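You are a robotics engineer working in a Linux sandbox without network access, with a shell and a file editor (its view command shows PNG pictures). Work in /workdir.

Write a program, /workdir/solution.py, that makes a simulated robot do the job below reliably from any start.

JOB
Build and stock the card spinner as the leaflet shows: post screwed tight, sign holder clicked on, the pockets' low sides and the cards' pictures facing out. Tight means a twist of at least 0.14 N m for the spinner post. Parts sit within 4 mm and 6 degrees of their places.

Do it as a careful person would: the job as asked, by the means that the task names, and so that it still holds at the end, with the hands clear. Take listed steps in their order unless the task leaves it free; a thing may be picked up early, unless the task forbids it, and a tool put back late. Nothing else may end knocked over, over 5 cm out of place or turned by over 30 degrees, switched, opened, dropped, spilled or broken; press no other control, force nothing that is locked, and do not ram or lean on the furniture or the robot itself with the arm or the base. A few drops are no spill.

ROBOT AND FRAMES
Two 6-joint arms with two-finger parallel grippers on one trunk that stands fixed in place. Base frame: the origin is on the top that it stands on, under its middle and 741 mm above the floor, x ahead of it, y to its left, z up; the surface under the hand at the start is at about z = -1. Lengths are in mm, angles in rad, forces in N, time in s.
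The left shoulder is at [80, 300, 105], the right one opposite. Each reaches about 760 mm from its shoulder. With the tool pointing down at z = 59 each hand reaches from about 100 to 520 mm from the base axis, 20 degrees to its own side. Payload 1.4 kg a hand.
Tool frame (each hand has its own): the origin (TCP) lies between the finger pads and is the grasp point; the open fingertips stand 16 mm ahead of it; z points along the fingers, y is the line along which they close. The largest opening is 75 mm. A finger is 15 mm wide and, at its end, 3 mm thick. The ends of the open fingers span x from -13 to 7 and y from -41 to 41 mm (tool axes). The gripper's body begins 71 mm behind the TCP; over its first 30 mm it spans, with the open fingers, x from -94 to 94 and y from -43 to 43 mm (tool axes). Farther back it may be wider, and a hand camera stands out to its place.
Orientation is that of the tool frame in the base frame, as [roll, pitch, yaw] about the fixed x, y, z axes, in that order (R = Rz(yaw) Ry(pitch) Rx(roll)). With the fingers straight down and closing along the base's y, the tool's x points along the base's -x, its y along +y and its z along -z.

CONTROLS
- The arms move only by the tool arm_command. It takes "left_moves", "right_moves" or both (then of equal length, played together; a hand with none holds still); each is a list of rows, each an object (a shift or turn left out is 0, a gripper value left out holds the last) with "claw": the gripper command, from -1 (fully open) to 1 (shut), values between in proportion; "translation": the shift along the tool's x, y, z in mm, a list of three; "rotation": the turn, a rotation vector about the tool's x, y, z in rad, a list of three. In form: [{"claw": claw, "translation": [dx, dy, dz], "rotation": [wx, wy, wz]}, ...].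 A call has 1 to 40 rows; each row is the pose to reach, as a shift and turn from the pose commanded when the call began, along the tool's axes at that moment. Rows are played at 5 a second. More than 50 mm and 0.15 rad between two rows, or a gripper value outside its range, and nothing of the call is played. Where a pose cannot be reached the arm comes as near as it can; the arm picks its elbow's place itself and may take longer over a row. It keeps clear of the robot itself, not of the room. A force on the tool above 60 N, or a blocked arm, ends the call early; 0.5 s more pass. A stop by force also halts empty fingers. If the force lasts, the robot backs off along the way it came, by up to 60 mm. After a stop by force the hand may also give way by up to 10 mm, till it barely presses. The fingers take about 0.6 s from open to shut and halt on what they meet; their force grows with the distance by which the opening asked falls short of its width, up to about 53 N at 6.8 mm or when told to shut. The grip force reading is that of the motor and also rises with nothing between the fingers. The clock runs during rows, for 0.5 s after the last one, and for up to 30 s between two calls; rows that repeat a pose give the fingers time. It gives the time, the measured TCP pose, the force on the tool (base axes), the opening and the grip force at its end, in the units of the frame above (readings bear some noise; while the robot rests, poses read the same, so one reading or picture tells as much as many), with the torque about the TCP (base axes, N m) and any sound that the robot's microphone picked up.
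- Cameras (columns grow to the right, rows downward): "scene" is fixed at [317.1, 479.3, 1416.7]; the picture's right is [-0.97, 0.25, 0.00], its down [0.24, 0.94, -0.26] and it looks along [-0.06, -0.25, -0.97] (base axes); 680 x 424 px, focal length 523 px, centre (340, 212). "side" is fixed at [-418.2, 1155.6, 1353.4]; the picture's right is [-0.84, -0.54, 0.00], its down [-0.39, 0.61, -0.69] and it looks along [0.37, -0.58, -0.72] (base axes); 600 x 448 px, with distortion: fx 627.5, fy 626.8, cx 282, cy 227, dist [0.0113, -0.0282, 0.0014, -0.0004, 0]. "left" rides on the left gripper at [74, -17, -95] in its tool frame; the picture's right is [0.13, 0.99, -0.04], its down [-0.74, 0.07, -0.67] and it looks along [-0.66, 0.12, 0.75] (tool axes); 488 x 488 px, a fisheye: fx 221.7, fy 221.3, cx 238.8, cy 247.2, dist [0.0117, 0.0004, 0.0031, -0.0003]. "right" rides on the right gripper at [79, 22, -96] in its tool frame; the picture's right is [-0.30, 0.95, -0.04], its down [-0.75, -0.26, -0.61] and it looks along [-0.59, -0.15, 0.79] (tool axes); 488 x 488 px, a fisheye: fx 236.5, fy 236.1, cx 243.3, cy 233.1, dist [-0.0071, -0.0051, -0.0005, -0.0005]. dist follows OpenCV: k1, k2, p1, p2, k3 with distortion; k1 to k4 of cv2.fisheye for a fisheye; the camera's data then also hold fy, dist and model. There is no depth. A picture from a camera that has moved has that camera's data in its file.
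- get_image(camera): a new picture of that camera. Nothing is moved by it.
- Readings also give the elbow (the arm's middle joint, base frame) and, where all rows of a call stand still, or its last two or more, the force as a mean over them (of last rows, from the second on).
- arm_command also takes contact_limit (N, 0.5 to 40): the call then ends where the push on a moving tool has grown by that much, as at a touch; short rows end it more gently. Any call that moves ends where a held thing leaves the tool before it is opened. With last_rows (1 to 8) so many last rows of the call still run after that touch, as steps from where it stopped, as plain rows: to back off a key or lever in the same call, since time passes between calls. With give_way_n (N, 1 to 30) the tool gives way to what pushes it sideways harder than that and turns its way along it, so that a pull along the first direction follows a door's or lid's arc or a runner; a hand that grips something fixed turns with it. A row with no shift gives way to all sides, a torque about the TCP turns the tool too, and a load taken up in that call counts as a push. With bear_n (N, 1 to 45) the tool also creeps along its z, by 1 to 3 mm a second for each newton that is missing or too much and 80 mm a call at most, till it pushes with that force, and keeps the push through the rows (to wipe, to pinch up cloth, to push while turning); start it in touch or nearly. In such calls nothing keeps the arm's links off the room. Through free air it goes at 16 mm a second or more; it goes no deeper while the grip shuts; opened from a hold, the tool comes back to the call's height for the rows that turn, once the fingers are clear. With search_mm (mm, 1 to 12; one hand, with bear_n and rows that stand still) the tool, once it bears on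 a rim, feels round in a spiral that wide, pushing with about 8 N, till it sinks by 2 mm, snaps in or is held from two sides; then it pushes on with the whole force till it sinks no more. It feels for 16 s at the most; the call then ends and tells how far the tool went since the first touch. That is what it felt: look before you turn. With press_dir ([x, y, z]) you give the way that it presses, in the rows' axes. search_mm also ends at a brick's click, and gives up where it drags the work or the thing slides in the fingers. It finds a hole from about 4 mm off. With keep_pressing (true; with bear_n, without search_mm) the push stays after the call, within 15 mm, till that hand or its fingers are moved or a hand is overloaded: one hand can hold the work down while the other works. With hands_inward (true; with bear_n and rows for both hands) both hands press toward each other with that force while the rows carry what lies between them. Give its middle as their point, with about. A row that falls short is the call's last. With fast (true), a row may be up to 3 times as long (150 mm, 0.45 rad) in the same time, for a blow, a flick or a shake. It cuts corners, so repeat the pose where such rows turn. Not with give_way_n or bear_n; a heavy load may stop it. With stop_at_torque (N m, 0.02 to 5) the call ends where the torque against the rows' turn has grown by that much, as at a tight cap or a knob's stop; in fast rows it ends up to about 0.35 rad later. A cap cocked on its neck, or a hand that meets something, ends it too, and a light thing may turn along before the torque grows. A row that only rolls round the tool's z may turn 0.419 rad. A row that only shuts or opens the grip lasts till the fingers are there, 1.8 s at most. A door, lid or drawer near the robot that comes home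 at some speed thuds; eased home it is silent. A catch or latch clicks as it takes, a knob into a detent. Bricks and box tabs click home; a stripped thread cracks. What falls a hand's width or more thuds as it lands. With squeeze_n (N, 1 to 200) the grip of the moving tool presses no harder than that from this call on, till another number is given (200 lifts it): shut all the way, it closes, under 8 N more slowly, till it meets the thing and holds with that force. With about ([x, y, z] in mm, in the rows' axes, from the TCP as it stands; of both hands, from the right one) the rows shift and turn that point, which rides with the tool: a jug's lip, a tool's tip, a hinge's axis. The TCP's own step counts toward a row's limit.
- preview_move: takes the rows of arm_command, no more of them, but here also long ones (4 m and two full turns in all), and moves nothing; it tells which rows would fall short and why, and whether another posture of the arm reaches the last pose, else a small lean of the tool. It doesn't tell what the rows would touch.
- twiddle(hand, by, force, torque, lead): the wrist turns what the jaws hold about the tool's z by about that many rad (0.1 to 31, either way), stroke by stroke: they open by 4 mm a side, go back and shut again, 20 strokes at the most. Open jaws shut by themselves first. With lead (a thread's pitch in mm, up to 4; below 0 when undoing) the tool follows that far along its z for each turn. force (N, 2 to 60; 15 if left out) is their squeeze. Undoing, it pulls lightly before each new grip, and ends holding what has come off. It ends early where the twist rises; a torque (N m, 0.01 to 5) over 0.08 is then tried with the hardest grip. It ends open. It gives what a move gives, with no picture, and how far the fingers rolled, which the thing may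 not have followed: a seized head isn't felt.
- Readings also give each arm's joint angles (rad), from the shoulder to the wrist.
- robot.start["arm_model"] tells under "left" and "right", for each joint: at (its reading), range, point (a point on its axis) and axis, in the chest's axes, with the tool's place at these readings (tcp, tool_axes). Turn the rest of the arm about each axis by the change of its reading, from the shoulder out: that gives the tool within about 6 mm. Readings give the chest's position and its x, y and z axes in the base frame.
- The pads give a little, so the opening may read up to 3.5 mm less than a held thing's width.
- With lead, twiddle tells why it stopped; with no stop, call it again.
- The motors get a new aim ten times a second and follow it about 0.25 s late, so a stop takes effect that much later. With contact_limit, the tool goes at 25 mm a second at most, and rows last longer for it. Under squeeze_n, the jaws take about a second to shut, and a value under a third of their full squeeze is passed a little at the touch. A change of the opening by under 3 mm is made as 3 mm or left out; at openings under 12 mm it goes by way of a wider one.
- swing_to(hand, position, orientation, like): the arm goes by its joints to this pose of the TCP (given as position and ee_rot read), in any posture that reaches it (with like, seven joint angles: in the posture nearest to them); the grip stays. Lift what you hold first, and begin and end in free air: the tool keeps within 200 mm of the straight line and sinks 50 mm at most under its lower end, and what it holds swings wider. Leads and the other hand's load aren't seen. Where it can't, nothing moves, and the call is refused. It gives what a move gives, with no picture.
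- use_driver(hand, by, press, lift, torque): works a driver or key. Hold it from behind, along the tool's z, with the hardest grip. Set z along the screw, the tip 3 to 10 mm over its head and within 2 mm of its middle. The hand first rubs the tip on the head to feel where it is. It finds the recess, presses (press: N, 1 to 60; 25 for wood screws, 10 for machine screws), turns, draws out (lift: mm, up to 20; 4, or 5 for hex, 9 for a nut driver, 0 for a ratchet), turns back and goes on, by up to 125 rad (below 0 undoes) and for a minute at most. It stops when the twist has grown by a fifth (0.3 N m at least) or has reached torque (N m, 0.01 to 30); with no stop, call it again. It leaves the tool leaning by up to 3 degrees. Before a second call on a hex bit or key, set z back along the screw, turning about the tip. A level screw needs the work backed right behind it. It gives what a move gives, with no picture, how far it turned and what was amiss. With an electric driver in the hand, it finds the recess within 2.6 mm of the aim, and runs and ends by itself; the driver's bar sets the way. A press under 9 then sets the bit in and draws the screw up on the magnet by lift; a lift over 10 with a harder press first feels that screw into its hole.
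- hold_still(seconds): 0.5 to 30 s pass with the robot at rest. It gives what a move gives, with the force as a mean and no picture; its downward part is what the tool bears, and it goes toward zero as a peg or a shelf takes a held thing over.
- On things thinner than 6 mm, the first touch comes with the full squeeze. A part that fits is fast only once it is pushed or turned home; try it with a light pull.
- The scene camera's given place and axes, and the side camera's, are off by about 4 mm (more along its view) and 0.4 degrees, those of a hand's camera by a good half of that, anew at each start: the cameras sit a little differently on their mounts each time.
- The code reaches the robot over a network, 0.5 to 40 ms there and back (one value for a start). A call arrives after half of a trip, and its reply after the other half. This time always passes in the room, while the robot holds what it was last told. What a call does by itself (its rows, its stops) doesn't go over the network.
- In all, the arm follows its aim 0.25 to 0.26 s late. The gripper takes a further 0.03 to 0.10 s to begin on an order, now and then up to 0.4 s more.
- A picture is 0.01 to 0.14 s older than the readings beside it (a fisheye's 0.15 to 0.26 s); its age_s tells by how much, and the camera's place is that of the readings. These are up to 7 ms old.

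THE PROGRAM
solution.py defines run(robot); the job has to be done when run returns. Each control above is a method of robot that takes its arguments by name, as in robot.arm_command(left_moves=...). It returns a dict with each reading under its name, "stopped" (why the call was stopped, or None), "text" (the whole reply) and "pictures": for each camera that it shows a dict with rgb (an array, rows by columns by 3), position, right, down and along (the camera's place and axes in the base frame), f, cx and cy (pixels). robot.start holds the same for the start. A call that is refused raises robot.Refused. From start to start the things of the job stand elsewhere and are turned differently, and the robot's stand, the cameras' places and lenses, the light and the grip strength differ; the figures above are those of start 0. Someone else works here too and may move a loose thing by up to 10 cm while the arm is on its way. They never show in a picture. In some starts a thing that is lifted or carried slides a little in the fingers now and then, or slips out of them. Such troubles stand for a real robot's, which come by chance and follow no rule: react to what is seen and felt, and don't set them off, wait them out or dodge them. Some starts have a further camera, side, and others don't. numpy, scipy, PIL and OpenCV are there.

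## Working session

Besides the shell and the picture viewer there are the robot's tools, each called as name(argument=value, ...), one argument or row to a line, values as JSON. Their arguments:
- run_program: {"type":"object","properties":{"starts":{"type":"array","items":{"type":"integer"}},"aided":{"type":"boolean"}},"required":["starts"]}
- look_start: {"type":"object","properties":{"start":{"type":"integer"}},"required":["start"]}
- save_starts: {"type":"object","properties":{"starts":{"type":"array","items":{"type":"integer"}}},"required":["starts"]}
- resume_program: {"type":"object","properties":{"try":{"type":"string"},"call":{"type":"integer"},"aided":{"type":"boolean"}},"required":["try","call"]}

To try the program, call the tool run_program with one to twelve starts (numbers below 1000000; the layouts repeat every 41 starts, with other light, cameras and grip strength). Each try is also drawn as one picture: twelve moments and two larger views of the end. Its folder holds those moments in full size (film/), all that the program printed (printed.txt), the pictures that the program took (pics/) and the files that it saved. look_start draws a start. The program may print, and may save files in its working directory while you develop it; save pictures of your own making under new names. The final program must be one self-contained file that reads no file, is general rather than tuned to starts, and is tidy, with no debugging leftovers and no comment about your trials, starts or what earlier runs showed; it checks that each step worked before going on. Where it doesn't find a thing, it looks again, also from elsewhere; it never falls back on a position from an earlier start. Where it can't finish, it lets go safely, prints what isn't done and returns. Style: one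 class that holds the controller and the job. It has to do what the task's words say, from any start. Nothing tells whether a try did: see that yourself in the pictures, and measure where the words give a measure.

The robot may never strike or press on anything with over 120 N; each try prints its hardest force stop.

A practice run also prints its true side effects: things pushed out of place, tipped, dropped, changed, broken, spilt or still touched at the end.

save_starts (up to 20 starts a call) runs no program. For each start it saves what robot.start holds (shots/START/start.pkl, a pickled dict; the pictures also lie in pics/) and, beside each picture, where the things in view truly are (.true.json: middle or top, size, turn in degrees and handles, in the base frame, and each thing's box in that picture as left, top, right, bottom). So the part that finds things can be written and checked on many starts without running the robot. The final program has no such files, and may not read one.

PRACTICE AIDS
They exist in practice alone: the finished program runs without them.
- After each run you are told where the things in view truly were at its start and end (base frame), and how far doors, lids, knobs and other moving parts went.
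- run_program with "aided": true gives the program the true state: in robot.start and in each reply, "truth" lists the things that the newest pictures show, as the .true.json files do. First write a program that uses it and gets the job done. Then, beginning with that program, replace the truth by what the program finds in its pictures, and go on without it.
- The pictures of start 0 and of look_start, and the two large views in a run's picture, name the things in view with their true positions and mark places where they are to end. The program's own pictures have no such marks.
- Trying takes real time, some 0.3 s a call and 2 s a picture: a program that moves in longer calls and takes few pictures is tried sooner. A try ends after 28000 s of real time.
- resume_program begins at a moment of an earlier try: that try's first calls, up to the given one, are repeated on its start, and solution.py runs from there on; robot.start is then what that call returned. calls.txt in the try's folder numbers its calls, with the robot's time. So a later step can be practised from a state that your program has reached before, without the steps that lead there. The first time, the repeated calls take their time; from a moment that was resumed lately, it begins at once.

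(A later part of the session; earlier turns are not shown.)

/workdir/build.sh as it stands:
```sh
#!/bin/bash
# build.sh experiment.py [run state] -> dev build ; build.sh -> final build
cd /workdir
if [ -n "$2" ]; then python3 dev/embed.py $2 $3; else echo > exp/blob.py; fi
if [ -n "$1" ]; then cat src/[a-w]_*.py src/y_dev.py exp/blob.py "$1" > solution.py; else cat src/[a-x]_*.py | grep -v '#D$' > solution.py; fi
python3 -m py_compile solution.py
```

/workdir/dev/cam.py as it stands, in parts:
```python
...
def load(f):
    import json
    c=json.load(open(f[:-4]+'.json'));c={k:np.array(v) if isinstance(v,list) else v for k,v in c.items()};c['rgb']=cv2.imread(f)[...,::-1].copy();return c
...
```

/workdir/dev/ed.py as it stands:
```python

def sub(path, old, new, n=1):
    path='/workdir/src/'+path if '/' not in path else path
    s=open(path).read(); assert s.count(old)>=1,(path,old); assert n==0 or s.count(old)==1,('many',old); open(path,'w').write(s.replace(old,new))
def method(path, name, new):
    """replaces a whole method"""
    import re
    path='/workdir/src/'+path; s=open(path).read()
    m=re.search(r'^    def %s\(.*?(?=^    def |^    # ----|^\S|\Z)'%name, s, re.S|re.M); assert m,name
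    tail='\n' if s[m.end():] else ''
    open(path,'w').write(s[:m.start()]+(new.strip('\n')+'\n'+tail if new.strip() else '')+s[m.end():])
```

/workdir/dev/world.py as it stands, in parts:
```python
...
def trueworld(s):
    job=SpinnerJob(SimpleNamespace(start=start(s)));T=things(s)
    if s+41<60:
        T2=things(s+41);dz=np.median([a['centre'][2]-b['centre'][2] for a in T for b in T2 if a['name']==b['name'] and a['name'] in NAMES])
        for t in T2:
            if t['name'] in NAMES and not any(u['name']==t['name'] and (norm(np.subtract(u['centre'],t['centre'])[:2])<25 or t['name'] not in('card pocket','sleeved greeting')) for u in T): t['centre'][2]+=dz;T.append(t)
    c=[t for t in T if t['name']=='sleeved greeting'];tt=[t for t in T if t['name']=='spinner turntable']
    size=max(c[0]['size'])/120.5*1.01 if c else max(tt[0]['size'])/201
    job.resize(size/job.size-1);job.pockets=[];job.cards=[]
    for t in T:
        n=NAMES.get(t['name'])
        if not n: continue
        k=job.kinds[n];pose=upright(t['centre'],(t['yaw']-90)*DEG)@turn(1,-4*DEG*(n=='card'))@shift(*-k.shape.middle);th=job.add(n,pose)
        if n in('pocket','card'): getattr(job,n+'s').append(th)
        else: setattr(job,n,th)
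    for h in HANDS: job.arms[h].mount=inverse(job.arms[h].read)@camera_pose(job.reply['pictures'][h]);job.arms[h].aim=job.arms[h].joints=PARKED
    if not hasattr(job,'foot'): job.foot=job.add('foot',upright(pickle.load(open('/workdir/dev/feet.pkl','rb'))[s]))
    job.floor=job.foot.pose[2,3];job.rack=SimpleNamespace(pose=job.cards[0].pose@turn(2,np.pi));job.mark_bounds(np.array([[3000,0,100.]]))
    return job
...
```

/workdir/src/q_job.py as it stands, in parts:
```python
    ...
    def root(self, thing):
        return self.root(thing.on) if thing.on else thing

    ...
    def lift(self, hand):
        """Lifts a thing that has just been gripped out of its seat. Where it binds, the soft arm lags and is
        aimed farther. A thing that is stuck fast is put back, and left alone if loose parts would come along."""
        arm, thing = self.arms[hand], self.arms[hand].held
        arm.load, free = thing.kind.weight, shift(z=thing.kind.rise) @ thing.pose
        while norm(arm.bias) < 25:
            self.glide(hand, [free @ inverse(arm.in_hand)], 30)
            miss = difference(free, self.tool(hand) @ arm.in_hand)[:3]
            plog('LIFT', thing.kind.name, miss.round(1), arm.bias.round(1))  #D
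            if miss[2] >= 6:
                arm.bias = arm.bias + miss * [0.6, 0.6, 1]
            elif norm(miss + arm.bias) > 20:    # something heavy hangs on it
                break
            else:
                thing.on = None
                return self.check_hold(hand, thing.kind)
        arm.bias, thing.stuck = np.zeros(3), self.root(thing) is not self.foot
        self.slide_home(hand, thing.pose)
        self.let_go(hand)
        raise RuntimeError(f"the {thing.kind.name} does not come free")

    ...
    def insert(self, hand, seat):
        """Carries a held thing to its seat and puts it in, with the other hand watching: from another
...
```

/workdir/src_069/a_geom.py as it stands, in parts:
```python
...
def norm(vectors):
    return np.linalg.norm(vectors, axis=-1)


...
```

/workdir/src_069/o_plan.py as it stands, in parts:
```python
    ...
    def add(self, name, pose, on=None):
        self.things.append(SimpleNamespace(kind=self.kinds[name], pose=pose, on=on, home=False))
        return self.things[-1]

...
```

```bash
cd /workdir && python3 - <<'E'
import sys; sys.path.insert(0,'/workdir/dev')
from ed import *
sub('o_plan.py','on=on, home=False))','on=on, home=False, stuck=False))')
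E
sed -n '/    def survey/,/def find_picture/p' src/o_plan.py; cat > dev/t114.py <<'E'
import pickle,glob,re,sys,numpy as np
from numpy.linalg import norm
for f in sorted(glob.glob('/workdir/runs/%s*/log.pkl'%sys.argv[1])):
    d=pickle.load(open(f,'rb'));ev=[];call=0
    for l in open(f.replace('log.pkl','trace.txt')):
        m=re.match(r'  (\d+) ',l)
        if m: call=int(m.group(1))
        if l.startswith(('MOVE','SPIN','RIGHT')): ev.append((call,l.split()[0][0]+l.split()[1][0]))
    last={};prev=None
    for v in d['views']:
        T=v['truth'] or [];C=[t for t in T if t['name']=='sleeved greeting' and t['centre'][2]>85];P=[t for t in T if t['name']=='card pocket'];U=[t for t in T if t['name']=='spinner turntable']
        for c in C:
            if not P or not U: continue
            p=min(P,key=lambda p:norm(np.subtract(p['centre'],c['centre'])[:2]));x=np.subtract(c['centre'],p['centre'])
            if norm(x[:2])>8 or x[2]>40: continue
            k=round((p['yaw']-U[0]['yaw'])/72)%5
            last.setdefault(k,[]).append((v['call'],c['tilt']))
    print(f.split('/')[-2])
    for k,s in last.items():
        o=[];pt=None;pc=s[0][0]
        for c,t in s:
            o+=[e for cc,e in ev if pc<=cc<c];pc=c
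            if t!=pt:o.append(str(t))
            pt=t
        print('    ',' '.join(o))
E
python3 dev/t114.py 071_start61
```

```text
    def survey(self):
        """Calibrates the arms and finds all the parts, first from afar and then from near by."""
        views = self.overlook()
        cloud = self.calibrate(views)
        self.turntable = self.discover("turntable", views, growth=0.04)
        self.foot = self.discover("foot", views)
        self.floor = self.foot.pose[2, 3]
        self.rack = self.discover("full rack", views)
        if (inverse(self.rack.pose) @ self.foot.pose)[1, 3] < 0:    # its cards stand away from the foot
            self.rack.pose = self.rack.pose @ turn(2, np.pi)
        self.post = self.discover("post", views)
        self.mark_bounds(cloud)
        sights = [self.post.pose[:3, 3], self.foot.pose[:3, 3], apply(self.rack.pose, [0, CARD_ROW / 2, 0])]
        self.floor += 70    # till the low parts are known too
        for hand in HANDS:
            for place in sights:
                far = norm(place - ARM_ROOT[hand])
                count = 3 if hand == self.nearer_hand(place) else 2 if far < 650 else 1
                views += self.views_around(hand, place + 40 * UP, count)
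            self.park(hand)
        cloud = self.calibrate(views)
        self.resize(self.measure(self.turntable, views, [3, 3, 3, 0.01, 0.01, 0.02, 0.01]).growth)
        cloud = apply(self.level(views), cloud)
        self.floor = self.foot.pose[2, 3]
        self.board = SimpleNamespace(kind=SimpleNamespace(name="board"), on=None,
                                     pose=shift(*self.turntable.pose[:2, 3], self.post.pose[2, 3]))
        self.holder, self.bearing, self.sign = (self.ground(self.discover(name, views, self.post), views)
                                                for name in ("holder", "bearing", "sign"))
        self.take_stock(views)
        self.mark_bounds(cloud)
        for card in self.cards:
            self.find_picture(card, views)

    def take_stock(self, views):
        """Measures each card in the rack, and each pocket and which way it faces."""
        self.rack.kind = self.kinds["rack"]
        self.pockets, self.cards = (
            [self.add(name, self.rack.pose @ shift(*self.size * np.array([x, y, RACK])), self.rack)
             for x in RACK_PLACES] for name, y in (("pocket", 0), ("card", CARD_ROW)))
        for card in self.cards * 2:
            stand = upright(card.pose[:3, 3], heading(self.rack.pose))
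            leans = [stand @ turn(1, angle * DEG) for angle in (-4, 0, 4)]
            card.pose = self.measure(card, views, [1, 1, 0.3, 0, 0.02, 0.01, 0], leans).pose
        for pocket in self.pockets:
            ways = [pocket.pose, pocket.pose @ turn(2, np.pi)]
            pocket.pose = self.measure(pocket, views, [0.7, 0.7, 0.3, 0, 0, 0.01, 0], ways).pose

    def find_picture(self, card, views):
071_start610
     1 Sl 0 Mc Sl 4 Mc Sl 1 Mc 0 Sl Mc Mh Ms
     2 Sl 0 Mc Sl Mc 1 Sl 3 Mc Mh Ms
     1 Sl 0 Mc 2 Sl Mc 3 Mh Ms
     1 Sl Mc 0 Mh Ms
     0 Mh Ms
071_start611
     2 0 Mc Sr 3 Mc 0 Sr 3 Mc 0 Sr 4 Mc R1 R1 Mh Ms
     1 Sr 2 Mc 3 Sr 0 Mc 3 Sr Mc R1 R1 Mh Ms
     1 Sr Mc Sr 3 Mc R1 R1 Mh Ms
     0 Sr Mc R1 R1 Mh Ms
     1 R1 2 0 Mh Ms
071_start612
     0 Mc R2 Sl Mc Sl 1 Mc 2 Sl Mc Mh Ms
     0 1 Sl Mc 2 Sl 0 Mc 2 Sl Mc Mh Ms
     0 Sl 1 Mc 0 Sl 1 Mc 0 Mh Ms
     0 Sl 2 Mc Mh Ms
     0 Mh Ms
071_start613
     0 Mc Sl Mc Sl Mc 3 Sl 1 Mc 0 Mh Sl Ms
     0 Sl 2 Mc Sl Mc Sl Mc 3 Mh Sl Ms
     0 Sl Mc 3 Sl Mc Mh Sl Ms
     1 Sl 2 Mc Mh Sl Ms
     1 Mh Sl Ms
071_start614
     2 1 Mc 0 Sl 3 Mc Sl Mc 0 Sl 4 Mc Mh Sl Ms
     1 Sl Mc Sl 0 Mc 1 Sl 0 Mc Mh Sl Ms
     1 Sl Mc 0 Sl 2 Mc 3 Mh Sl Ms
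     1 Sl 0 Mc 3 Mh Sl Ms
     0 Mh Sl Ms
071_start615
     0 Mc Sl 2 Mc Sl Mc Mc Mh 3 Sl Ms
     2 Sl 1 Mc Sl Mc Mc Mh Sl Ms
     0 Sl Mc 3 Mc Mh Sl Ms
     1 Mc 0 Mh Sl Ms
     1 Mh 0 Sl Ms
071_start616
     1 Mc 0 Sl 1 Mc R- 0 2 Sl Mc 3 Sl Mc Mh Sl Ms
     1 Sl 2 Mc R- 3 Sl Mc Sl Mc Mh Sl Ms
     4 1 Sl 0 Mc Sl 1 Mc 3 Mh Sl Ms
     0 Sl Mc 2 Mh Sl Ms
     1 Mh 0 Sl Ms
071_start617
     1 Sl 0 Mc 1 Sl Mc 2 Sl 0 Mc R2 2 Mc Mh Ms
     1 Sl 2 Mc Sl Mc R2 Mc Mh 3 Ms
     1 Sl Mc R2 Mc Mh Ms
     2 1 Mc 0 Mh Ms
     0 Mh Ms
071_start618
     0 Mc Sl 2 Mc Sl 0 Mc 2 Mc 0 Mh Ms
     1 Sl 0 Mc 1 Sl 0 Mc Mc Mh Ms
     1 Sl 0 Mc Mc 2 Mh Ms
     0 Mc Mh Ms
     0 Mh Ms
```

```bash
cd /workdir && python3 - <<'E'
import sys; sys.path.insert(0,'/workdir/dev')
from ed import *
sub('q_job.py','np.zeros(3), self.root(thing) is not self.foot','np.zeros(3), norm((thing.pose - self.foot.pose)[:2, 3]) > 20')
sub('q_job.py','A thing that is stuck fast is put back, and left alone if loose parts would come along.','A thing that is stuck fast is put back; only on the spindle is it tried again.')
E
dev/seg 071_start610 585 630 | cut -c1-150 | grep -v "^fit\|settle" | head -30; sed -n '/def clearance/,/def viewpoints/p' src/o_plan.py
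```

```text
 587 l move_fingers<take_hold 4 296.4 344.3 94.6 lag -1.8 0.3 2.8 F -1 1 0 gap 2.8 35.7
 588 l spin<mount 7 299.1 330.9 94.2 lag -1.7 1.2 3.1 F 1 0 3 gap 2.8 35.5
 589 l let_go<spin 1 299 330.9 94.5 lag -1.8 1.2 3.4 F 0 0 1 gap 2.8 35.8
 590 l let_go<spin 1 298.7 330.9 94.5 lag -0.9 0.5 1.1 F 0 -1 0 gap 2.8 35.9
 591 l move_fingers<let_go 4 298.8 330.9 94.5 lag -0.9 0.7 1.1 F 1 0 0 gap 16.8 0.1
 592 l let_go 5 298.8 330 121.1 lag -1.7 -0.3 -1 F -3 2 -2 gap 16.8 0
stack 594 0.39 814 moved -0.2 -0.6 0 1.5 err -2.2 0.9 0.3 yaw 0 tilt 0.0/2
stack 594 0.39 814 moved -0.2 -0.6 0 1.6 err -2.3 0.9 0.3 yaw 0 tilt 0.0/2
stack 594 0.39 814 moved -0.2 -0.6 0.1 1.6 err -2.2 0.9 0.4 yaw 0 tilt 0.0/2
 595 l follow<travel 21 168.4 445.8 314.4 lag -2 0 0.9 F 1 0 -1 gap 16.8 0.2
STATE pocket3s 595
MOVE pocket left 0.22 to turntable pitch 16 -4 0 51 swivel 0 call 595
 596 l follow<travel 19 196.2 163.4 101.4 lag -1.1 1.4 3.4 F 2 -1 3 gap 16.8 0.1
REFIT pocket 0.56 168 0.18
 601 l take_hold 5 196.7 161.3 71.7 lag -1.2 0.3 3.3 F 0 0 0 gap 16.8 0
 603 l move_fingers<take_hold 4 196.5 160.8 66.3 lag -0.8 0.3 1.9 F 1 0 2 gap 2.8 36.6
 604 l lift 6 196.5 160.5 86.7 lag -1.1 0.5 -1.5 F 0 -1 -1 gap 2.8 36.2
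LIFT pocket 0.6 0.2 4.7 0.7 -0.8 -3.1
MISHAP there is no way for the pocket call 604
STATE mishap604 604
 605 r move_fingers<recover 4 244.6 -298.7 315 lag 2.7 0.4 1.3 F 1 0 0 gap 74.9 0
 608 r follow<travel 20 328.9 24.5 193 lag 1.4 -1.7 1.3 F 0 0 1 gap 74.9 0
 611 r follow<travel 20 243.7 -298 313.2 lag 1.8 0.9 -0.5 F 1 0 0 gap 74.9 0
seek turntable array233.63 314.67 23.79 -139 0 0.38 0.22
TRACE turntable 0.51 0.38
FOUND turntable 0.51 759 0.6 -1.3 -1.5 -0 0 0.2 err -1.6 -0.4 -1.2 yaw 0 tilt 0.0/2
STATE pocket3 613
MOVE pocket left 1.29 to turntable pitch 16 -4 -1 50 swivel 0 call 613
 614 l follow<travel 40 165.2 203.1 213.1 lag -1.6 -0.9 3 F 0 -2 -1 gap 2.8 36.3
 615 l follow<travel 29 167.7 354.9 118 lag -1.6 -0.6 3.3 F 0 1 0 gap 2.8 36.4
    def clearance(self, hand, joints, gap=None, touching=()):
        """The least distance from an arm and its load to all else. The fingers and the load may
        meet the things that they are touching."""
        arm = self.arms[hand]
        middles, radii = self.balls(hand, joints, arm.gap if gap is None else gap)
        bulky = np.arange(len(radii)) < np.count_nonzero(radii) - 2 * len(FINGER_BALLS)
        local = apply(inverse(self.zone.pose), middles[2:])[:, :2]
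        others, their_radii = self.space_of(OTHER[hand])
        own = self_clearance(hand, middles, radii)
        if own < 45:    # the robot guards itself too, by its motors' angles
            own = min(own, self_clearance(hand, *arm_balls(hand, joints, OPEN, arm.mount)))
        gaps = [(middles[:, 2] - radii - self.floor - np.where(bulky, 25, -25 if touching else 8))[2:],
                np.minimum(local - self.zone.low, self.zone.high - local).min(1) - radii[2:],
                self.clutter.query(middles, distance_upper_bound=100)[0] - radii - 14,
                (cdist(middles, others) - their_radii).min(1) - radii - 30, own,
                (middles[LINK_BALLS - 2] - ARM_ROOT[hand]) @ turn(2, joints[0])[:3, 0] - 35]    # wrist to first axis
        middles, radii, bulky = middles[1:], radii[1:], bulky[1:]    # the shoulder stays where it is
        for each in self.things:
            shape, local = each.kind.shape, apply(inverse(each.pose), middles)
            near = norm(local - shape.middle) < shape.reach + radii + 30
            if any(each is touched for touched in touching):
                near &= bulky
            if each is not arm.held and near.any():
                gaps.append(distance_to(shape, local[near]) - radii[near])
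        self.why = int(np.argmin([each.min() for each in gaps]))  #D
        return min(each.min() for each in gaps)

    def route(self, hand, goal):
        """Postures by which an arm gets to a goal, clear of everything."""
        start = self.arms[hand].aim
        ends = [(forward(hand, joints)[:3, 3], self.clearance(hand, joints)) for joints in (start, goal)]

        def clear(a, b, margin):
            count = int(abs(a - b).max() / 0.025) + 2
            for joints in self.rng.permutation(np.linspace(a, b, count)):
                place = forward(hand, joints)[:3, 3]
                need = min([margin] + [min(room, 6) - 2 + norm(place - end) / 10 for end, room in ends])
                if self.clearance(hand, joints) < need:
                    return False
            return True

        def escapes(joints):
            pose = forward(hand, joints)
            ways = [shift(z=up) @ pose @ shift(z=-back) for up, back in ((40, 0), (0, 50), (60, 40), (120, 0))]
            ways = [np.minimum(solve(hand, way), JOINT_HIGH) for way in ways]
            ways += [joints - [0, lift, bend, 0, 0, 0] for lift, bend in ((0.15, 0.1), (0.3, 0), (0.3, 0.25))]
            ways += [np.r_[joints[0], PARKED[1:4], joints[4:]], np.r_[joints[0], PARKED[1:]]]
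            ways += list(joints + self.rng.normal(size=(8, 6)) * 0.2 - [0, 0.2, 0, 0, 0, 0])
            return [way for way in ways if joint_room(way) >= 0]

        for margin in (25, 15, 7):
            if clear(start, goal, margin):
                return [goal]
            outs, ins = ([end] + [way for way in escapes(end) if clear(end, way, margin)]
                         for end in (start, goal))
            pairs = sorted(itertools.product(outs, ins),
                           key=lambda pair: norm(np.diff([start, *pair, goal], axis=0)).sum())
            for out, back in pairs:
                if clear(out, back, margin):
                    return [way for way in (out, back) if way is not start and way is not goal] + [goal]
        # Failing that, these ways branch out at random till two of them meet.
        trees = [[ways[:1]] + [[ways[0], way] for way in ways[1:]] for ways in (outs, ins)]
        for side in [0, 1] * 250:
            path = trees[side][self.rng.integers(len(trees[side]))]
            way = path[-1] + self.rng.normal(size=6) * self.rng.choice([0.04, 0.15]) - [0, 0.05, 0, 0, 0, 0]
            if joint_room(way) >= 0 and clear(path[-1], way, 7):
                trees[side].append(path + [way])
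                other = min(trees[1 - side], key=lambda each: norm(each[-1] - way))
                if clear(way, other[-1], 7):
                    return (path + [way] + other[::-1])[::1 - 2 * side][1:]
        return None

    def travel(self, hand, goal, gap=None):
        """Goes to a posture by a clear route; tells whether it got there."""
        arm, postures = self.arms[hand], self.route(hand, goal)
        plog('route', hand, postures and len(postures), goal)  #D
        arm.bias = np.zeros(3)
        return bool(postures) and self.follow(hand, postures, 0.7 if arm.held else 1.0, gap=gap)

    def berth(self, hand):
        """An arm's raised posture, swung as far aside as there is room."""
        postures = [(PARKED + [swing, 0, 0, 0, 0, 0]) * MIRROR[hand] for swing in (0.9, 0.6, 0.3)]
        return next((joints for joints in postures if self.clearance(hand, joints, OPEN) > 28), PARKED)

    def park(self, hand):
        """Takes an arm up and out of the way."""
        berth = self.berth(hand)
        if norm(self.arms[hand].aim - berth) > 0.05:
            self.travel(hand, berth)

    # ------------------------------------------------------------------------ finding the parts

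    def viewpoints(self, hand, points, distance, bodies, avoid=(), height=0.8):
```

```bash
cd /workdir && ./build.sh && awk 'length>120' solution.py; grep -n -i -E "plog|DEV\b|truth|dev_|open\(|pickle|#D" solution.py; diff final_069.py solution.py; cp solution.py final_072.py
```

```text
817a818
> CLEARNESS = (0.45, 0.42, 0.3)    # the share of a held part's outline that has to show, in one view after another
878a880,883
>     def eye(self, hand):
>         """Where a hand's camera is."""
>         return (self.tool(hand) @ self.arms[hand].mount)[:3, 3]
> 
1187c1192
<         self.things.append(SimpleNamespace(kind=self.kinds[name], pose=pose, on=on, home=False))
---
>         self.things.append(SimpleNamespace(kind=self.kinds[name], pose=pose, on=on, home=False, stuck=False))
1651,1652c1656,1657
<         """Lifts a thing that has just been gripped out of its seat. Where it binds, the soft arm lags
<         and is aimed farther; a thing that is stuck fast is put back."""
---
>         """Lifts a thing that has just been gripped out of its seat. Where it binds, the soft arm lags and is
>         aimed farther. A thing that is stuck fast is put back; only on the spindle is it tried again."""
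1658c1663,1667
<             if miss[2] < 6:
---
>             if miss[2] >= 6:
>                 arm.bias = arm.bias + miss * [0.6, 0.6, 1]
>             elif norm(miss + arm.bias) > 20:    # something heavy hangs on it
>                 break
>             else:
1661c1670
<             arm.bias = arm.bias + miss * [0.6, 0.6, 1]
---
>         arm.bias, thing.stuck = np.zeros(3), norm((thing.pose - self.foot.pose)[:2, 3]) > 20
1690c1699
<     def sight_in(self, hand, seat, hands):
---
>     def sight_in(self, hand, seat, hands, least):
1692c1701,1702
<         have slid and turned in the fingers: the less clearly it shows, the farther it is sought."""
---
>         have slid and turned in the fingers: the less clearly it shows, the farther it is sought.
>         Tells whether at least a share of its outline was found."""
1717,1719c1727,1729
<         if found.share < 0.3:
<             raise RuntimeError(f"the {thing.kind.name} cannot be made out in the fingers")
<         thing.pose, arm.in_hand = found.pose, inverse(self.tool(hand)) @ found.pose
---
>         if found.share >= least:
>             thing.pose, arm.in_hand = found.pose, inverse(self.tool(hand)) @ found.pose
>         return found.share >= least
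1725,1726c1735,1736
<     def line_up(self, hand, seat, hands):
<         """Brings a held thing just over the mouth of its seat."""
---
>     def line_up(self, hand, seat, hands, least):
>         """Brings a held thing just over the mouth of its seat; tells whether it showed clearly enough for that."""
1730c1740,1741
<             self.sight_in(hand, seat, hands)
---
>             if not self.sight_in(hand, seat, hands, least):
>                 return False
1740a1752,1766
>         return True
> 
>     def watch_line_up(self, hand, seat, avoid):
>         """Lines a held thing up with the other hand watching, from another side than the eyes to avoid,
>         and from yet others as long as the thing shows dimly. Returns the hands that see it."""
>         kind, hands = self.arms[hand].held.kind, [hand]
>         half = min(kind.shape.corners[:, 1].max(), 44) * (kind.name in ("pocket", "card"))
>         mouth = apply(seat.on.pose @ seat.pose, [(8, y, seat.depth + 2) for y in (-half, 0, half)])
>         for least in CLEARNESS:
>             if self.aim_camera(OTHER[hand], mouth, 180, self.bodies(), avoid, 0.4):
>                 hands = [hand, OTHER[hand]]
>                 avoid = avoid + [self.eye(OTHER[hand])]
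>             if self.line_up(hand, seat, hands, least):
>                 return hands
>         raise RuntimeError(f"the {kind.name} cannot be made out in the fingers")
1790,1791d1815
<         half = min(thing.kind.shape.corners[:, 1].max(), 44) * (thing.kind.name in ("pocket", "card"))
<         mouth = apply(seat.on.pose @ seat.pose, [(8, y, seat.depth + 2) for y in (-half, 0, half)])
1795,1798c1819,1820
<             avoid.append((self.tool(hands[-1]) @ self.arms[hands[-1]].mount)[:3, 3])
<             if self.aim_camera(OTHER[hand], mouth, 180, self.bodies(), avoid, 0.4):
<                 hands = [hand, OTHER[hand]]
<             self.line_up(hand, seat, hands)
---
>             avoid.append(self.eye(hands[-1]))
>             hands = self.watch_line_up(hand, seat, avoid)
1802,1804c1824,1826
<                     if doubtful := doubtful or self.seen_from(goal, hand)[2] < -6:
<                         self.sight_in(hand, seat, hands)
<                     if not doubtful or norm(self.seen_from(goal, hand)) < 7:
---
>                     if not doubtful and self.seen_from(goal, hand)[2] > -6:
>                         return
>                     if self.sight_in(hand, seat, hands, CLEARNESS[-1]) and norm(self.seen_from(goal, hand)) < 7:
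1805a1828
>                     doubtful = True
2024c2047
<                 if mishaps > MISHAPS:
---
>                 if mishaps > MISHAPS or move.thing.stuck:
```

run_program(
  starts=[1010,1011,1012,1013,1014,1015,1016,1017,1018,1019],
)

```text
start 1010: the program ran to its end; ended at 2116 s after 1178 calls; force stops 0; side effects: none; picture: runs/072_start1010/film.png
truly, at the start (base frame, mm): thrust bearing middle [214.0, 153.0, 8.0], turned -134.0 degrees; spinner turntable middle [286.0, 261.0, 21.0], turned 154.0 degrees; oval sign middle [374.0, 119.0, 33.0], turned 56.0 degrees; card pocket middle [233.0, -238.0, 35.0], turned 92.0 degrees; sleeved greeting middle [234.0, -344.0, 66.0], turned -88.0 degrees; card pocket middle [276.0, -236.0, 35.0], turned 92.0 degrees; sleeved greeting middle [278.0, -342.0, 66.0], turned -88.0 degrees; card pocket middle [320.0, -234.0, 35.0], turned 92.0 degrees; sleeved greeting middle [321.0, -340.0, 66.0], turned -88.0 degrees; card pocket middle [363.0, -232.0, 35.0], turned 92.0 degrees; sleeved greeting middle [365.0, -338.0, 66.0], turned -88.0 degrees; card pocket middle [407.0, -231.0, 35.0], turned 92.0 degrees; sleeved greeting middle [408.0, -336.0, 66.0], turned -88.0 degrees; spinner post middle [313.0, 113.0, 58.0], turned 60.0 degrees; sign holder middle [265.0, 127.0, 17.0], turned -166.0 degrees; pocket rack middle [322.0, -286.0, 8.0], turned -88.0 degrees
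truly, at the end (base frame, mm): thrust bearing middle [336.0, 0.0, 19.0], turned 15.0 degrees; spinner turntable middle [336.0, 0.0, 41.0], turned 83.0 degrees; oval sign middle [336.0, 1.0, 206.0], turned 135.0 degrees; card pocket middle [272.0, -35.0, 62.0], turned -62.0 degrees; sleeved greeting middle [349.0, -74.0, 97.0], turned 11.0 degrees; card pocket middle [350.0, -72.0, 62.0], turned 11.0 degrees; sleeved greeting middle [409.0, -10.0, 97.0], turned 83.0 degrees; card pocket middle [283.0, 50.0, 62.0], turned -133.0 degrees; sleeved greeting middle [368.0, 66.0, 97.0], turned 155.0 degrees; card pocket middle [367.0, 66.0, 62.0], turned 155.0 degrees; sleeved greeting middle [280.0, 51.0, 97.0], turned -133.0 degrees; card pocket middle [408.0, -9.0, 62.0], turned 83.0 degrees; sleeved greeting middle [272.0, -35.0, 97.0], turned -62.0 degrees; spinner post middle [336.0, 0.0, 118.0], turned -169.0 degrees; sign holder middle [336.0, 0.0, 178.0], turned -151.0 degrees; yellow t-shirt middle [267.0, 563.0, 23.0], its own corners (two of the hem, then the upper outer ends) [[285.0, 612.0, -4.0], [282.0, 546.0, -4.0], [291.0, 479.0, -4.0], [227.0, 627.0, -4.0]], the middle of its top edge [254.0, 508.0, 17.0], 20% lying open
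Looking again: the holder is not home yet.
The spinner is built and stocked.

start 1011: the program ran to its end; ended at 2139 s after 1074 calls; force stops 0; side effects: none; picture: runs/072_start1011/film.png
truly, at the start (base frame, mm): thrust bearing middle [213.0, 217.0, 7.0], turned -59.0 degrees; spinner turntable middle [253.0, 356.0, 20.0], turned 66.0 degrees; oval sign middle [362.0, 247.0, 31.0], turned -55.0 degrees; card pocket middle [263.0, -176.0, 33.0], turned 103.0 degrees; sleeved greeting middle [282.0, -274.0, 62.0], turned -77.0 degrees; card pocket middle [302.0, -167.0, 33.0], turned 103.0 degrees; sleeved greeting middle [322.0, -264.0, 62.0], turned -77.0 degrees; card pocket middle [342.0, -157.0, 33.0], turned 103.0 degrees; sleeved greeting middle [362.0, -255.0, 62.0], turned -77.0 degrees; card pocket middle [382.0, -148.0, 33.0], turned 103.0 degrees; sleeved greeting middle [408.0, -244.0, 62.0], turned -77.0 degrees; card pocket middle [422.0, -138.0, 33.0], turned 103.0 degrees; sleeved greeting middle [442.0, -236.0, 62.0], turned -77.0 degrees; spinner post middle [328.0, 233.0, 54.0], turned -33.0 degrees; sign holder middle [274.0, 218.0, 16.0], turned -146.0 degrees; pocket rack middle [353.0, -204.0, 8.0], turned -77.0 degrees
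truly, at the end (base frame, mm): thrust bearing middle [378.0, 47.0, 18.0], turned -28.0 degrees; spinner turntable middle [378.0, 48.0, 39.0], turned 9.0 degrees; oval sign middle [362.0, 247.0, 31.0], turned -55.0 degrees; card pocket middle [409.0, 109.0, 58.0], turned 153.0 degrees; sleeved greeting middle [448.0, 37.0, 91.0], turned 80.0 degrees; card pocket middle [330.0, 97.0, 58.0], turned -135.0 degrees; sleeved greeting middle [317.0, 16.0, 91.0], turned -63.0 degrees; card pocket middle [316.0, 17.0, 58.0], turned -63.0 degrees; sleeved greeting middle [387.0, -20.0, 91.0], turned 8.0 degrees; card pocket middle [388.0, -21.0, 58.0], turned 9.0 degrees; sleeved greeting middle [407.0, -244.0, 62.0], turned -77.0 degrees; card pocket middle [446.0, 36.0, 58.0], turned 80.0 degrees; sleeved greeting middle [447.0, -235.0, 62.0], turned -77.0 degrees; spinner post middle [378.0, 47.0, 111.0], turned 52.0 degrees; sign holder middle [274.0, 218.0, 16.0], turned -146.0 degrees; turntable board middle [261.0, 325.0, 6.0], turned -76.0 degrees
Looking again: the pocket is not home yet.
Looking again: a pose is out of reach.
Stopping: a pose is out of reach.
Not done: the cards in the pockets, the holder clicked on, the sign in its holder.

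start 1012: the program ran to its end; ended at 2180 s after 1202 calls; force stops 0; side effects: none; picture: runs/072_start1012/film.png
truly, at the start (base frame, mm): thrust bearing middle [201.0, 104.0, 7.0], turned -26.0 degrees; spinner turntable middle [265.0, 249.0, 21.0], turned -64.0 degrees; oval sign middle [370.0, 114.0, 33.0], turned 41.0 degrees; card pocket middle [292.0, -272.0, 35.0], turned 102.0 degrees; sleeved greeting middle [312.0, -379.0, 67.0], turned -78.0 degrees; card pocket middle [335.0, -263.0, 35.0], turned 102.0 degrees; sleeved greeting middle [355.0, -370.0, 67.0], turned -78.0 degrees; card pocket middle [379.0, -253.0, 35.0], turned 102.0 degrees; sleeved greeting middle [399.0, -360.0, 67.0], turned -78.0 degrees; card pocket middle [423.0, -243.0, 35.0], turned 102.0 degrees; sleeved greeting middle [443.0, -350.0, 67.0], turned -78.0 degrees; card pocket middle [467.0, -233.0, 35.0], turned -77.0 degrees; sleeved greeting middle [487.0, -341.0, 67.0], turned -78.0 degrees; spinner post middle [317.0, 97.0, 58.0], turned 93.0 degrees; sign holder middle [267.0, 96.0, 16.0], turned 37.0 degrees; turntable board middle [269.0, 214.0, 5.0], turned -84.0 degrees
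truly, at the end (base frame, mm): thrust bearing middle [383.0, -48.0, 18.0], turned 133.0 degrees; spinner turntable middle [383.0, -48.0, 41.0], turned 143.0 degrees; oval sign middle [383.0, -49.0, 211.0], turned 45.0 degrees; card pocket middle [310.0, -70.0, 62.0], turned -74.0 degrees; sleeved greeting middle [308.0, -69.0, 99.0], turned -74.0 degrees; card pocket middle [381.0, -124.0, 62.0], turned -1.0 degrees; sleeved greeting middle [338.0, 17.0, 99.0], turned -146.0 degrees; card pocket middle [340.0, 14.0, 62.0], turned -146.0 degrees; sleeved greeting middle [431.0, 14.0, 99.0], turned 143.0 degrees; card pocket middle [428.0, 12.0, 62.0], turned 143.0 degrees; sleeved greeting middle [453.0, -73.0, 99.0], turned 70.0 degrees; card pocket middle [454.0, -73.0, 62.0], turned 70.0 degrees; sleeved greeting middle [382.0, -124.0, 99.0], turned -1.0 degrees; spinner post middle [383.0, -49.0, 120.0], turned 157.0 degrees; sign holder middle [383.0, -49.0, 182.0], turned 22.0 degrees; yellow t-shirt middle [185.0, 509.0, 22.0], its own corners (two of the hem, then the upper outer ends) [[194.0, 560.0, -5.0], [203.0, 495.0, -6.0], [223.0, 430.0, -6.0], [134.0, 564.0, -6.0]], the middle of its top edge [182.0, 452.0, 15.0], 20% lying open
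The spinner is built and stocked.

start 1013: the program ran to its end; ended at 1773 s after 977 calls; force stops 0; side effects: none; picture: runs/072_start1013/film.png
truly, at the start (base frame, mm): thrust bearing middle [230.0, 64.0, 4.0], turned -148.0 degrees; spinner turntable middle [272.0, 207.0, 17.0], turned 125.0 degrees; oval sign middle [392.0, 101.0, 29.0], turned 101.0 degrees; card pocket middle [311.0, -291.0, 31.0], turned 103.0 degrees; sleeved greeting middle [331.0, -391.0, 61.0], turned -77.0 degrees; card pocket middle [352.0, -281.0, 31.0], turned 104.0 degrees; sleeved greeting middle [372.0, -381.0, 61.0], turned -77.0 degrees; card pocket middle [393.0, -271.0, 31.0], turned -76.0 degrees; sleeved greeting middle [413.0, -372.0, 61.0], turned -77.0 degrees; card pocket middle [434.0, -262.0, 31.0], turned 103.0 degrees; sleeved greeting middle [454.0, -362.0, 61.0], turned -77.0 degrees; card pocket middle [475.0, -252.0, 31.0], turned 103.0 degrees; sleeved greeting middle [495.0, -352.0, 61.0], turned -77.0 degrees; spinner post middle [349.0, 86.0, 53.0], turned 117.0 degrees; sign holder middle [279.0, 76.0, 13.0], turned 51.0 degrees; turntable board middle [280.0, 174.0, 2.0], turned -76.0 degrees
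truly, at the end (base frame, mm): thrust bearing middle [411.0, -86.0, 15.0], turned 168.0 degrees; spinner turntable middle [411.0, -86.0, 36.0], turned -136.0 degrees; oval sign middle [392.0, 101.0, 29.0], turned 101.0 degrees; card pocket middle [445.0, -24.0, 57.0], turned 152.0 degrees; sleeved greeting middle [482.0, -98.0, 91.0], turned 80.0 degrees; card pocket middle [481.0, -98.0, 56.0], turned 80.0 degrees; sleeved greeting middle [357.0, -415.0, 20.0], turned -58.0 degrees; card pocket middle [362.0, -35.0, 57.0], turned -136.0 degrees; sleeved greeting middle [413.0, -372.0, 61.0], turned -77.0 degrees; card pocket middle [421.0, -156.0, 56.0], turned 8.0 degrees; sleeved greeting middle [454.0, -362.0, 61.0], turned -77.0 degrees; card pocket middle [347.0, -117.0, 56.0], turned -64.0 degrees; sleeved greeting middle [495.0, -353.0, 61.0], turned -77.0 degrees; spinner post middle [411.0, -86.0, 111.0], turned -178.0 degrees; sign holder middle [279.0, 76.0, 13.0], turned 51.0 degrees; yellow t-shirt middle [188.0, 491.0, 20.0], its own corners (two of the hem, then the upper outer ends) [[196.0, 542.0, -7.0], [206.0, 477.0, -8.0], [228.0, 413.0, -8.0], [136.0, 546.0, -8.0]], the middle of its top edge [186.0, 434.0, 13.0], 20% lying open
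Looking again: the card is not between the fingers.
Looking again: the card is not between the fingers.
Stopping: the card is lost or has fallen over.
Not done: the cards in the pockets, the holder clicked on, the sign in its holder.

start 1014: the program ran to its end; ended at 2141 s after 1184 calls; force stops 0; side effects: none; picture: runs/072_start1014/film.png
truly, at the start (base frame, mm): thrust bearing middle [234.0, 338.0, 5.0], turned -121.0 degrees; spinner turntable middle [416.0, 474.0, 18.0], turned -156.0 degrees; oval sign middle [376.0, 329.0, 30.0], turned -114.0 degrees; card pocket middle [220.0, -39.0, 32.0], turned 87.0 degrees; sleeved greeting middle [212.0, -143.0, 63.0], turned -93.0 degrees; card pocket middle [263.0, -41.0, 32.0], turned 87.0 degrees; sleeved greeting middle [255.0, -145.0, 63.0], turned -93.0 degrees; card pocket middle [306.0, -43.0, 32.0], turned 87.0 degrees; sleeved greeting middle [298.0, -147.0, 63.0], turned -93.0 degrees; card pocket middle [349.0, -45.0, 32.0], turned 87.0 degrees; sleeved greeting middle [341.0, -149.0, 63.0], turned -93.0 degrees; card pocket middle [392.0, -47.0, 32.0], turned 87.0 degrees; sleeved greeting middle [384.0, -152.0, 63.0], turned -93.0 degrees; spinner post middle [348.0, 342.0, 55.0], turned -139.0 degrees; sign holder middle [289.0, 319.0, 14.0], turned -20.0 degrees; spinner foot middle [353.0, 177.0, 32.0], turned -46.0 degrees
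truly, at the end (base frame, mm): thrust bearing middle [358.0, 176.0, 16.0], turned 22.0 degrees; spinner turntable middle [358.0, 176.0, 38.0], turned 116.0 degrees; oval sign middle [358.0, 176.0, 202.0], turned 150.0 degrees; card pocket middle [423.0, 208.0, 59.0], turned 116.0 degrees; sleeved greeting middle [423.0, 207.0, 94.0], turned 116.0 degrees; card pocket middle [348.0, 248.0, 59.0], turned -172.0 degrees; sleeved greeting middle [348.0, 249.0, 94.0], turned -172.0 degrees; card pocket middle [287.0, 189.0, 59.0], turned -100.0 degrees; sleeved greeting middle [411.0, 122.0, 94.0], turned 44.0 degrees; card pocket middle [324.0, 111.0, 59.0], turned -27.0 degrees; sleeved greeting middle [325.0, 111.0, 94.0], turned -26.0 degrees; card pocket middle [409.0, 123.0, 59.0], turned 44.0 degrees; sleeved greeting middle [286.0, 188.0, 94.0], turned -99.0 degrees; spinner post middle [358.0, 176.0, 114.0], turned -107.0 degrees; sign holder middle [358.0, 176.0, 174.0], turned -66.0 degrees; tea towel middle [235.0, -442.0, 13.0], its own corners [[229.0, -570.0, -7.0], [288.0, -434.0, -6.0], [214.0, -349.0, -7.0], [136.0, -505.0, -7.0]], 22% lying open
Looking again: the turntable is not between the fingers.
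The spinner is built and stocked.

start 1015: the program ran to its end; ended at 2052 s after 1132 calls; force stops 0; side effects: none; picture: runs/072_start1015/film.png
truly, at the start (base frame, mm): thrust bearing middle [146.0, 414.0, 12.0], turned -136.0 degrees; spinner turntable middle [225.0, 561.0, 26.0], turned 99.0 degrees; oval sign middle [332.0, 436.0, 39.0], turned -88.0 degrees; card pocket middle [188.0, 58.0, 42.0], turned 95.0 degrees; sleeved greeting middle [195.0, -56.0, 75.0], turned -85.0 degrees; card pocket middle [235.0, 62.0, 42.0], turned 95.0 degrees; sleeved greeting middle [242.0, -52.0, 75.0], turned -85.0 degrees; card pocket middle [282.0, 67.0, 42.0], turned 95.0 degrees; sleeved greeting middle [289.0, -48.0, 75.0], turned -85.0 degrees; card pocket middle [329.0, 71.0, 42.0], turned 95.0 degrees; sleeved greeting middle [336.0, -44.0, 75.0], turned -85.0 degrees; card pocket middle [376.0, 75.0, 42.0], turned 95.0 degrees; sleeved greeting middle [383.0, -40.0, 75.0], turned -85.0 degrees; spinner post middle [269.0, 406.0, 66.0], turned 114.0 degrees; sign holder middle [202.0, 415.0, 22.0], turned 159.0 degrees; turntable board middle [226.0, 523.0, 10.0], turned -88.0 degrees
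truly, at the end (base frame, mm): thrust bearing middle [360.0, 250.0, 24.0], turned -159.0 degrees; spinner turntable middle [360.0, 251.0, 48.0], turned 75.0 degrees; oval sign middle [360.0, 251.0, 227.0], turned 165.0 degrees; card pocket middle [403.0, 318.0, 71.0], turned 147.0 degrees; sleeved greeting middle [405.0, 320.0, 109.0], turned 147.0 degrees; card pocket middle [310.0, 312.0, 71.0], turned -140.0 degrees; sleeved greeting middle [308.0, 314.0, 109.0], turned -139.0 degrees; card pocket middle [286.0, 222.0, 71.0], turned -69.0 degrees; sleeved greeting middle [438.0, 232.0, 109.0], turned 75.0 degrees; card pocket middle [365.0, 172.0, 71.0], turned 3.0 degrees; sleeved greeting middle [366.0, 171.0, 109.0], turned 3.0 degrees; card pocket middle [437.0, 231.0, 71.0], turned 75.0 degrees; sleeved greeting middle [286.0, 222.0, 109.0], turned -68.0 degrees; spinner post middle [360.0, 251.0, 131.0], turned 6.0 degrees; sign holder middle [360.0, 251.0, 196.0], turned 68.0 degrees; tea towel middle [279.0, -343.0, 19.0], its own corners [[292.0, -470.0, -2.0], [331.0, -327.0, 0.0], [245.0, -254.0, -2.0], [190.0, -420.0, -2.0]], 22% lying open
The spinner is built and stocked.

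start 1016: the program ran to its end; ended at 2016 s after 1121 calls; force stops 0; side effects: none; picture: runs/072_start1016/film.png
truly, at the start (base frame, mm): thrust bearing middle [178.0, 424.0, 11.0], turned -80.0 degrees; spinner turntable middle [237.0, 580.0, 26.0], turned -30.0 degrees; oval sign middle [363.0, 465.0, 39.0], turned 168.0 degrees; card pocket middle [203.0, 77.0, 41.0], turned 93.0 degrees; sleeved greeting middle [205.0, -38.0, 75.0], turned -87.0 degrees; card pocket middle [250.0, 79.0, 41.0], turned 93.0 degrees; sleeved greeting middle [252.0, -36.0, 75.0], turned -87.0 degrees; card pocket middle [298.0, 81.0, 41.0], turned 93.0 degrees; sleeved greeting middle [299.0, -34.0, 75.0], turned -87.0 degrees; card pocket middle [345.0, 83.0, 41.0], turned 93.0 degrees; sleeved greeting middle [346.0, -32.0, 75.0], turned -87.0 degrees; card pocket middle [392.0, 85.0, 41.0], turned 93.0 degrees; sleeved greeting middle [393.0, -30.0, 75.0], turned -87.0 degrees; spinner post middle [292.0, 423.0, 66.0], turned -27.0 degrees; sign holder middle [234.0, 433.0, 21.0], turned 167.0 degrees; turntable board middle [243.0, 543.0, 9.0], turned -81.0 degrees
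truly, at the end (base frame, mm): thrust bearing middle [302.0, 305.0, 23.0], turned -27.0 degrees; spinner turntable middle [302.0, 305.0, 47.0], turned 28.0 degrees; oval sign middle [302.0, 305.0, 226.0], turned -180.0 degrees; card pocket middle [230.0, 340.0, 70.0], turned -116.0 degrees; sleeved greeting middle [315.0, 385.0, 108.0], turned 171.0 degrees; card pocket middle [313.0, 383.0, 70.0], turned 171.0 degrees; sleeved greeting middle [229.0, 339.0, 108.0], turned -116.0 degrees; card pocket middle [246.0, 248.0, 70.0], turned -43.0 degrees; sleeved greeting middle [381.0, 317.0, 108.0], turned 100.0 degrees; card pocket middle [339.0, 235.0, 70.0], turned 29.0 degrees; sleeved greeting middle [341.0, 234.0, 108.0], turned 29.0 degrees; card pocket middle [380.0, 318.0, 70.0], turned 100.0 degrees; sleeved greeting middle [246.0, 248.0, 108.0], turned -43.0 degrees; spinner post middle [302.0, 305.0, 131.0], turned -53.0 degrees; sign holder middle [302.0, 305.0, 196.0], turned -148.0 degrees; tea towel middle [301.0, -331.0, 18.0], its own corners [[319.0, -457.0, -2.0], [352.0, -313.0, -1.0], [263.0, -243.0, -2.0], [215.0, -411.0, -2.0]], 22% lying open
Looking again: the holder is not home yet.
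The spinner is built and stocked.

start 1017: the program ran to its end; ended at 2133 s after 1264 calls; force stops 0; side effects: none; picture: runs/072_start1017/film.png
truly, at the start (base frame, mm): thrust bearing middle [185.0, 364.0, 7.0], turned -60.0 degrees; spinner turntable middle [228.0, 518.0, 20.0], turned -93.0 degrees; oval sign middle [333.0, 415.0, 31.0], turned 101.0 degrees; card pocket middle [214.0, 13.0, 33.0], turned 101.0 degrees; sleeved greeting middle [231.0, -86.0, 63.0], turned -79.0 degrees; card pocket middle [255.0, 21.0, 33.0], turned 101.0 degrees; sleeved greeting middle [271.0, -78.0, 63.0], turned -79.0 degrees; card pocket middle [295.0, 30.0, 33.0], turned 101.0 degrees; sleeved greeting middle [312.0, -70.0, 63.0], turned -79.0 degrees; card pocket middle [336.0, 38.0, 33.0], turned 101.0 degrees; sleeved greeting middle [353.0, -62.0, 63.0], turned -79.0 degrees; card pocket middle [376.0, 46.0, 33.0], turned 101.0 degrees; sleeved greeting middle [393.0, -53.0, 63.0], turned -79.0 degrees; spinner post middle [270.0, 395.0, 55.0], turned -83.0 degrees; sign holder middle [379.0, 386.0, 7.0], turned -169.0 degrees; spinner foot middle [355.0, 232.0, 33.0], turned -121.0 degrees
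truly, at the end (base frame, mm): thrust bearing middle [348.0, 210.0, 18.0], turned -55.0 degrees; spinner turntable middle [349.0, 210.0, 39.0], turned 141.0 degrees; oval sign middle [349.0, 210.0, 195.0], turned 165.0 degrees; card pocket middle [311.0, 269.0, 59.0], turned -147.0 degrees; sleeved greeting middle [394.0, 266.0, 92.0], turned 141.0 degrees; card pocket middle [282.0, 192.0, 59.0], turned -75.0 degrees; sleeved greeting middle [311.0, 269.0, 92.0], turned -147.0 degrees; card pocket middle [345.0, 141.0, 59.0], turned -3.0 degrees; sleeved greeting middle [415.0, 184.0, 92.0], turned 69.0 degrees; card pocket middle [393.0, 264.0, 59.0], turned 141.0 degrees; sleeved greeting middle [345.0, 140.0, 92.0], turned -3.0 degrees; card pocket middle [414.0, 185.0, 59.0], turned 69.0 degrees; sleeved greeting middle [282.0, 192.0, 92.0], turned -75.0 degrees; spinner post middle [349.0, 210.0, 112.0], turned 180.0 degrees; sign holder middle [349.0, 210.0, 169.0], turned -169.0 degrees; turntable board middle [232.0, 485.0, 5.0], turned -83.0 degrees
The spinner is built and stocked.

start 1018: the program ran to its end; ended at 2236 s after 1242 calls; force stops 0; side effects: none; picture: runs/072_start1018/film.png
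truly, at the start (base frame, mm): thrust bearing middle [440.0, 268.0, 3.0], turned -89.0 degrees; spinner turntable middle [377.0, 390.0, 20.0], turned -103.0 degrees; oval sign middle [401.0, 176.0, 32.0], turned 97.0 degrees; card pocket middle [224.0, -185.0, 34.0], turned 89.0 degrees; sleeved greeting middle [219.0, -288.0, 64.0], turned -91.0 degrees; card pocket middle [267.0, -186.0, 34.0], turned 89.0 degrees; sleeved greeting middle [262.0, -289.0, 64.0], turned -91.0 degrees; card pocket middle [309.0, -187.0, 34.0], turned 89.0 degrees; sleeved greeting middle [304.0, -291.0, 64.0], turned -91.0 degrees; card pocket middle [352.0, -187.0, 34.0], turned 89.0 degrees; sleeved greeting middle [347.0, -291.0, 64.0], turned -91.0 degrees; card pocket middle [394.0, -188.0, 34.0], turned 87.0 degrees; sleeved greeting middle [389.0, -292.0, 64.0], turned -91.0 degrees; spinner post middle [370.0, 176.0, 56.0], turned 12.0 degrees; sign holder middle [334.0, 230.0, 16.0], turned -162.0 degrees; turntable board middle [322.0, 275.0, 5.0], turned -88.0 degrees
truly, at the end (base frame, mm): thrust bearing middle [389.0, 26.0, 18.0], turned -148.0 degrees; spinner turntable middle [390.0, 27.0, 39.0], turned -111.0 degrees; oval sign middle [390.0, 26.0, 201.0], turned 135.0 degrees; card pocket middle [322.0, 53.0, 60.0], turned -111.0 degrees; sleeved greeting middle [321.0, 53.0, 94.0], turned -111.0 degrees; card pocket middle [428.0, -34.0, 60.0], turned 33.0 degrees; sleeved greeting middle [343.0, -31.0, 94.0], turned -39.0 degrees; card pocket middle [393.0, 98.0, 60.0], turned 178.0 degrees; sleeved greeting middle [459.0, 46.0, 94.0], turned 104.0 degrees; card pocket middle [344.0, -29.0, 60.0], turned -39.0 degrees; sleeved greeting middle [428.0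, -35.0, 94.0], turned 33.0 degrees; card pocket middle [459.0, 45.0, 60.0], turned 105.0 degrees; sleeved greeting middle [392.0, 100.0, 94.0], turned 178.0 degrees; spinner post middle [389.0, 27.0, 114.0], turned -98.0 degrees; sign holder middle [389.0, 27.0, 173.0], turned 170.0 degrees; tea towel middle [271.0, -571.0, 15.0], its own corners [[273.0, -699.0, -5.0], [324.0, -560.0, -4.0], [245.0, -479.0, -5.0], [176.0, -639.0, -5.0]], 22% lying open
Looking again: the bearing is not home yet.
The spinner is built and stocked.

start 1019: the program ran to its end; ended at 364 s after 210 calls; force stops 0; side effects: none; picture: runs/072_start1019/film.png
truly, at the start (base frame, mm): thrust bearing middle [219.0, 42.0, 12.0], turned 156.0 degrees; spinner turntable middle [299.0, 250.0, 25.0], turned -126.0 degrees; oval sign middle [371.0, 103.0, 37.0], turned -70.0 degrees; card pocket middle [308.0, -298.0, 40.0], turned 103.0 degrees; sleeved greeting middle [329.0, -403.0, 71.0], turned -77.0 degrees; card pocket middle [351.0, -288.0, 40.0], turned 103.0 degrees; sleeved greeting middle [372.0, -393.0, 71.0], turned -77.0 degrees; card pocket middle [394.0, -278.0, 40.0], turned 103.0 degrees; sleeved greeting middle [415.0, -383.0, 71.0], turned -77.0 degrees; card pocket middle [437.0, -267.0, 40.0], turned 103.0 degrees; sleeved greeting middle [462.0, -372.0, 71.0], turned -77.0 degrees; card pocket middle [480.0, -257.0, 40.0], turned 103.0 degrees; sleeved greeting middle [501.0, -363.0, 71.0], turned -77.0 degrees; spinner post middle [320.0, 77.0, 63.0], turned -42.0 degrees; sign holder middle [270.0, 60.0, 21.0], turned -5.0 degrees; turntable board middle [259.0, 162.0, 10.0], turned -70.0 degrees
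truly, at the end (base frame, mm): thrust bearing middle [412.0, -48.0, 23.0], turned 126.0 degrees; spinner turntable middle [284.0, 262.0, 26.0], turned -123.0 degrees; oval sign middle [364.0, 120.0, 38.0], turned -62.0 degrees; card pocket middle [308.0, -298.0, 40.0], turned 103.0 degrees; sleeved greeting middle [329.0, -403.0, 71.0], turned -77.0 degrees; card pocket middle [351.0, -288.0, 40.0], turned 103.0 degrees; sleeved greeting middle [372.0, -393.0, 71.0], turned -77.0 degrees; card pocket middle [394.0, -278.0, 40.0], turned 103.0 degrees; sleeved greeting middle [415.0, -383.0, 71.0], turned -77.0 degrees; card pocket middle [437.0, -267.0, 40.0], turned 103.0 degrees; sleeved greeting middle [462.0, -372.0, 71.0], turned -77.0 degrees; card pocket middle [480.0, -257.0, 40.0], turned 103.0 degrees; sleeved greeting middle [501.0, -363.0, 71.0], turned -77.0 degrees; spinner post middle [314.0, 90.0, 63.0], turned -37.0 degrees; sign holder middle [266.0, 71.0, 21.0], turned -4.0 degrees; yellow t-shirt middle [189.0, 482.0, 27.0], its own corners (two of the hem, then the upper outer ends) [[198.0, 534.0, 0.0], [208.0, 469.0, -1.0], [229.0, 404.0, -1.0], [138.0, 537.0, -1.0]], the middle of its top edge [188.0, 425.0, 20.0], 20% lying open
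Stopping: the turntable does not come free.
Not done: the turntable on the bearing, the post screwed tight, the pockets in their slots, the cards in the pockets, the holder clicked on, the sign in its holder.
```

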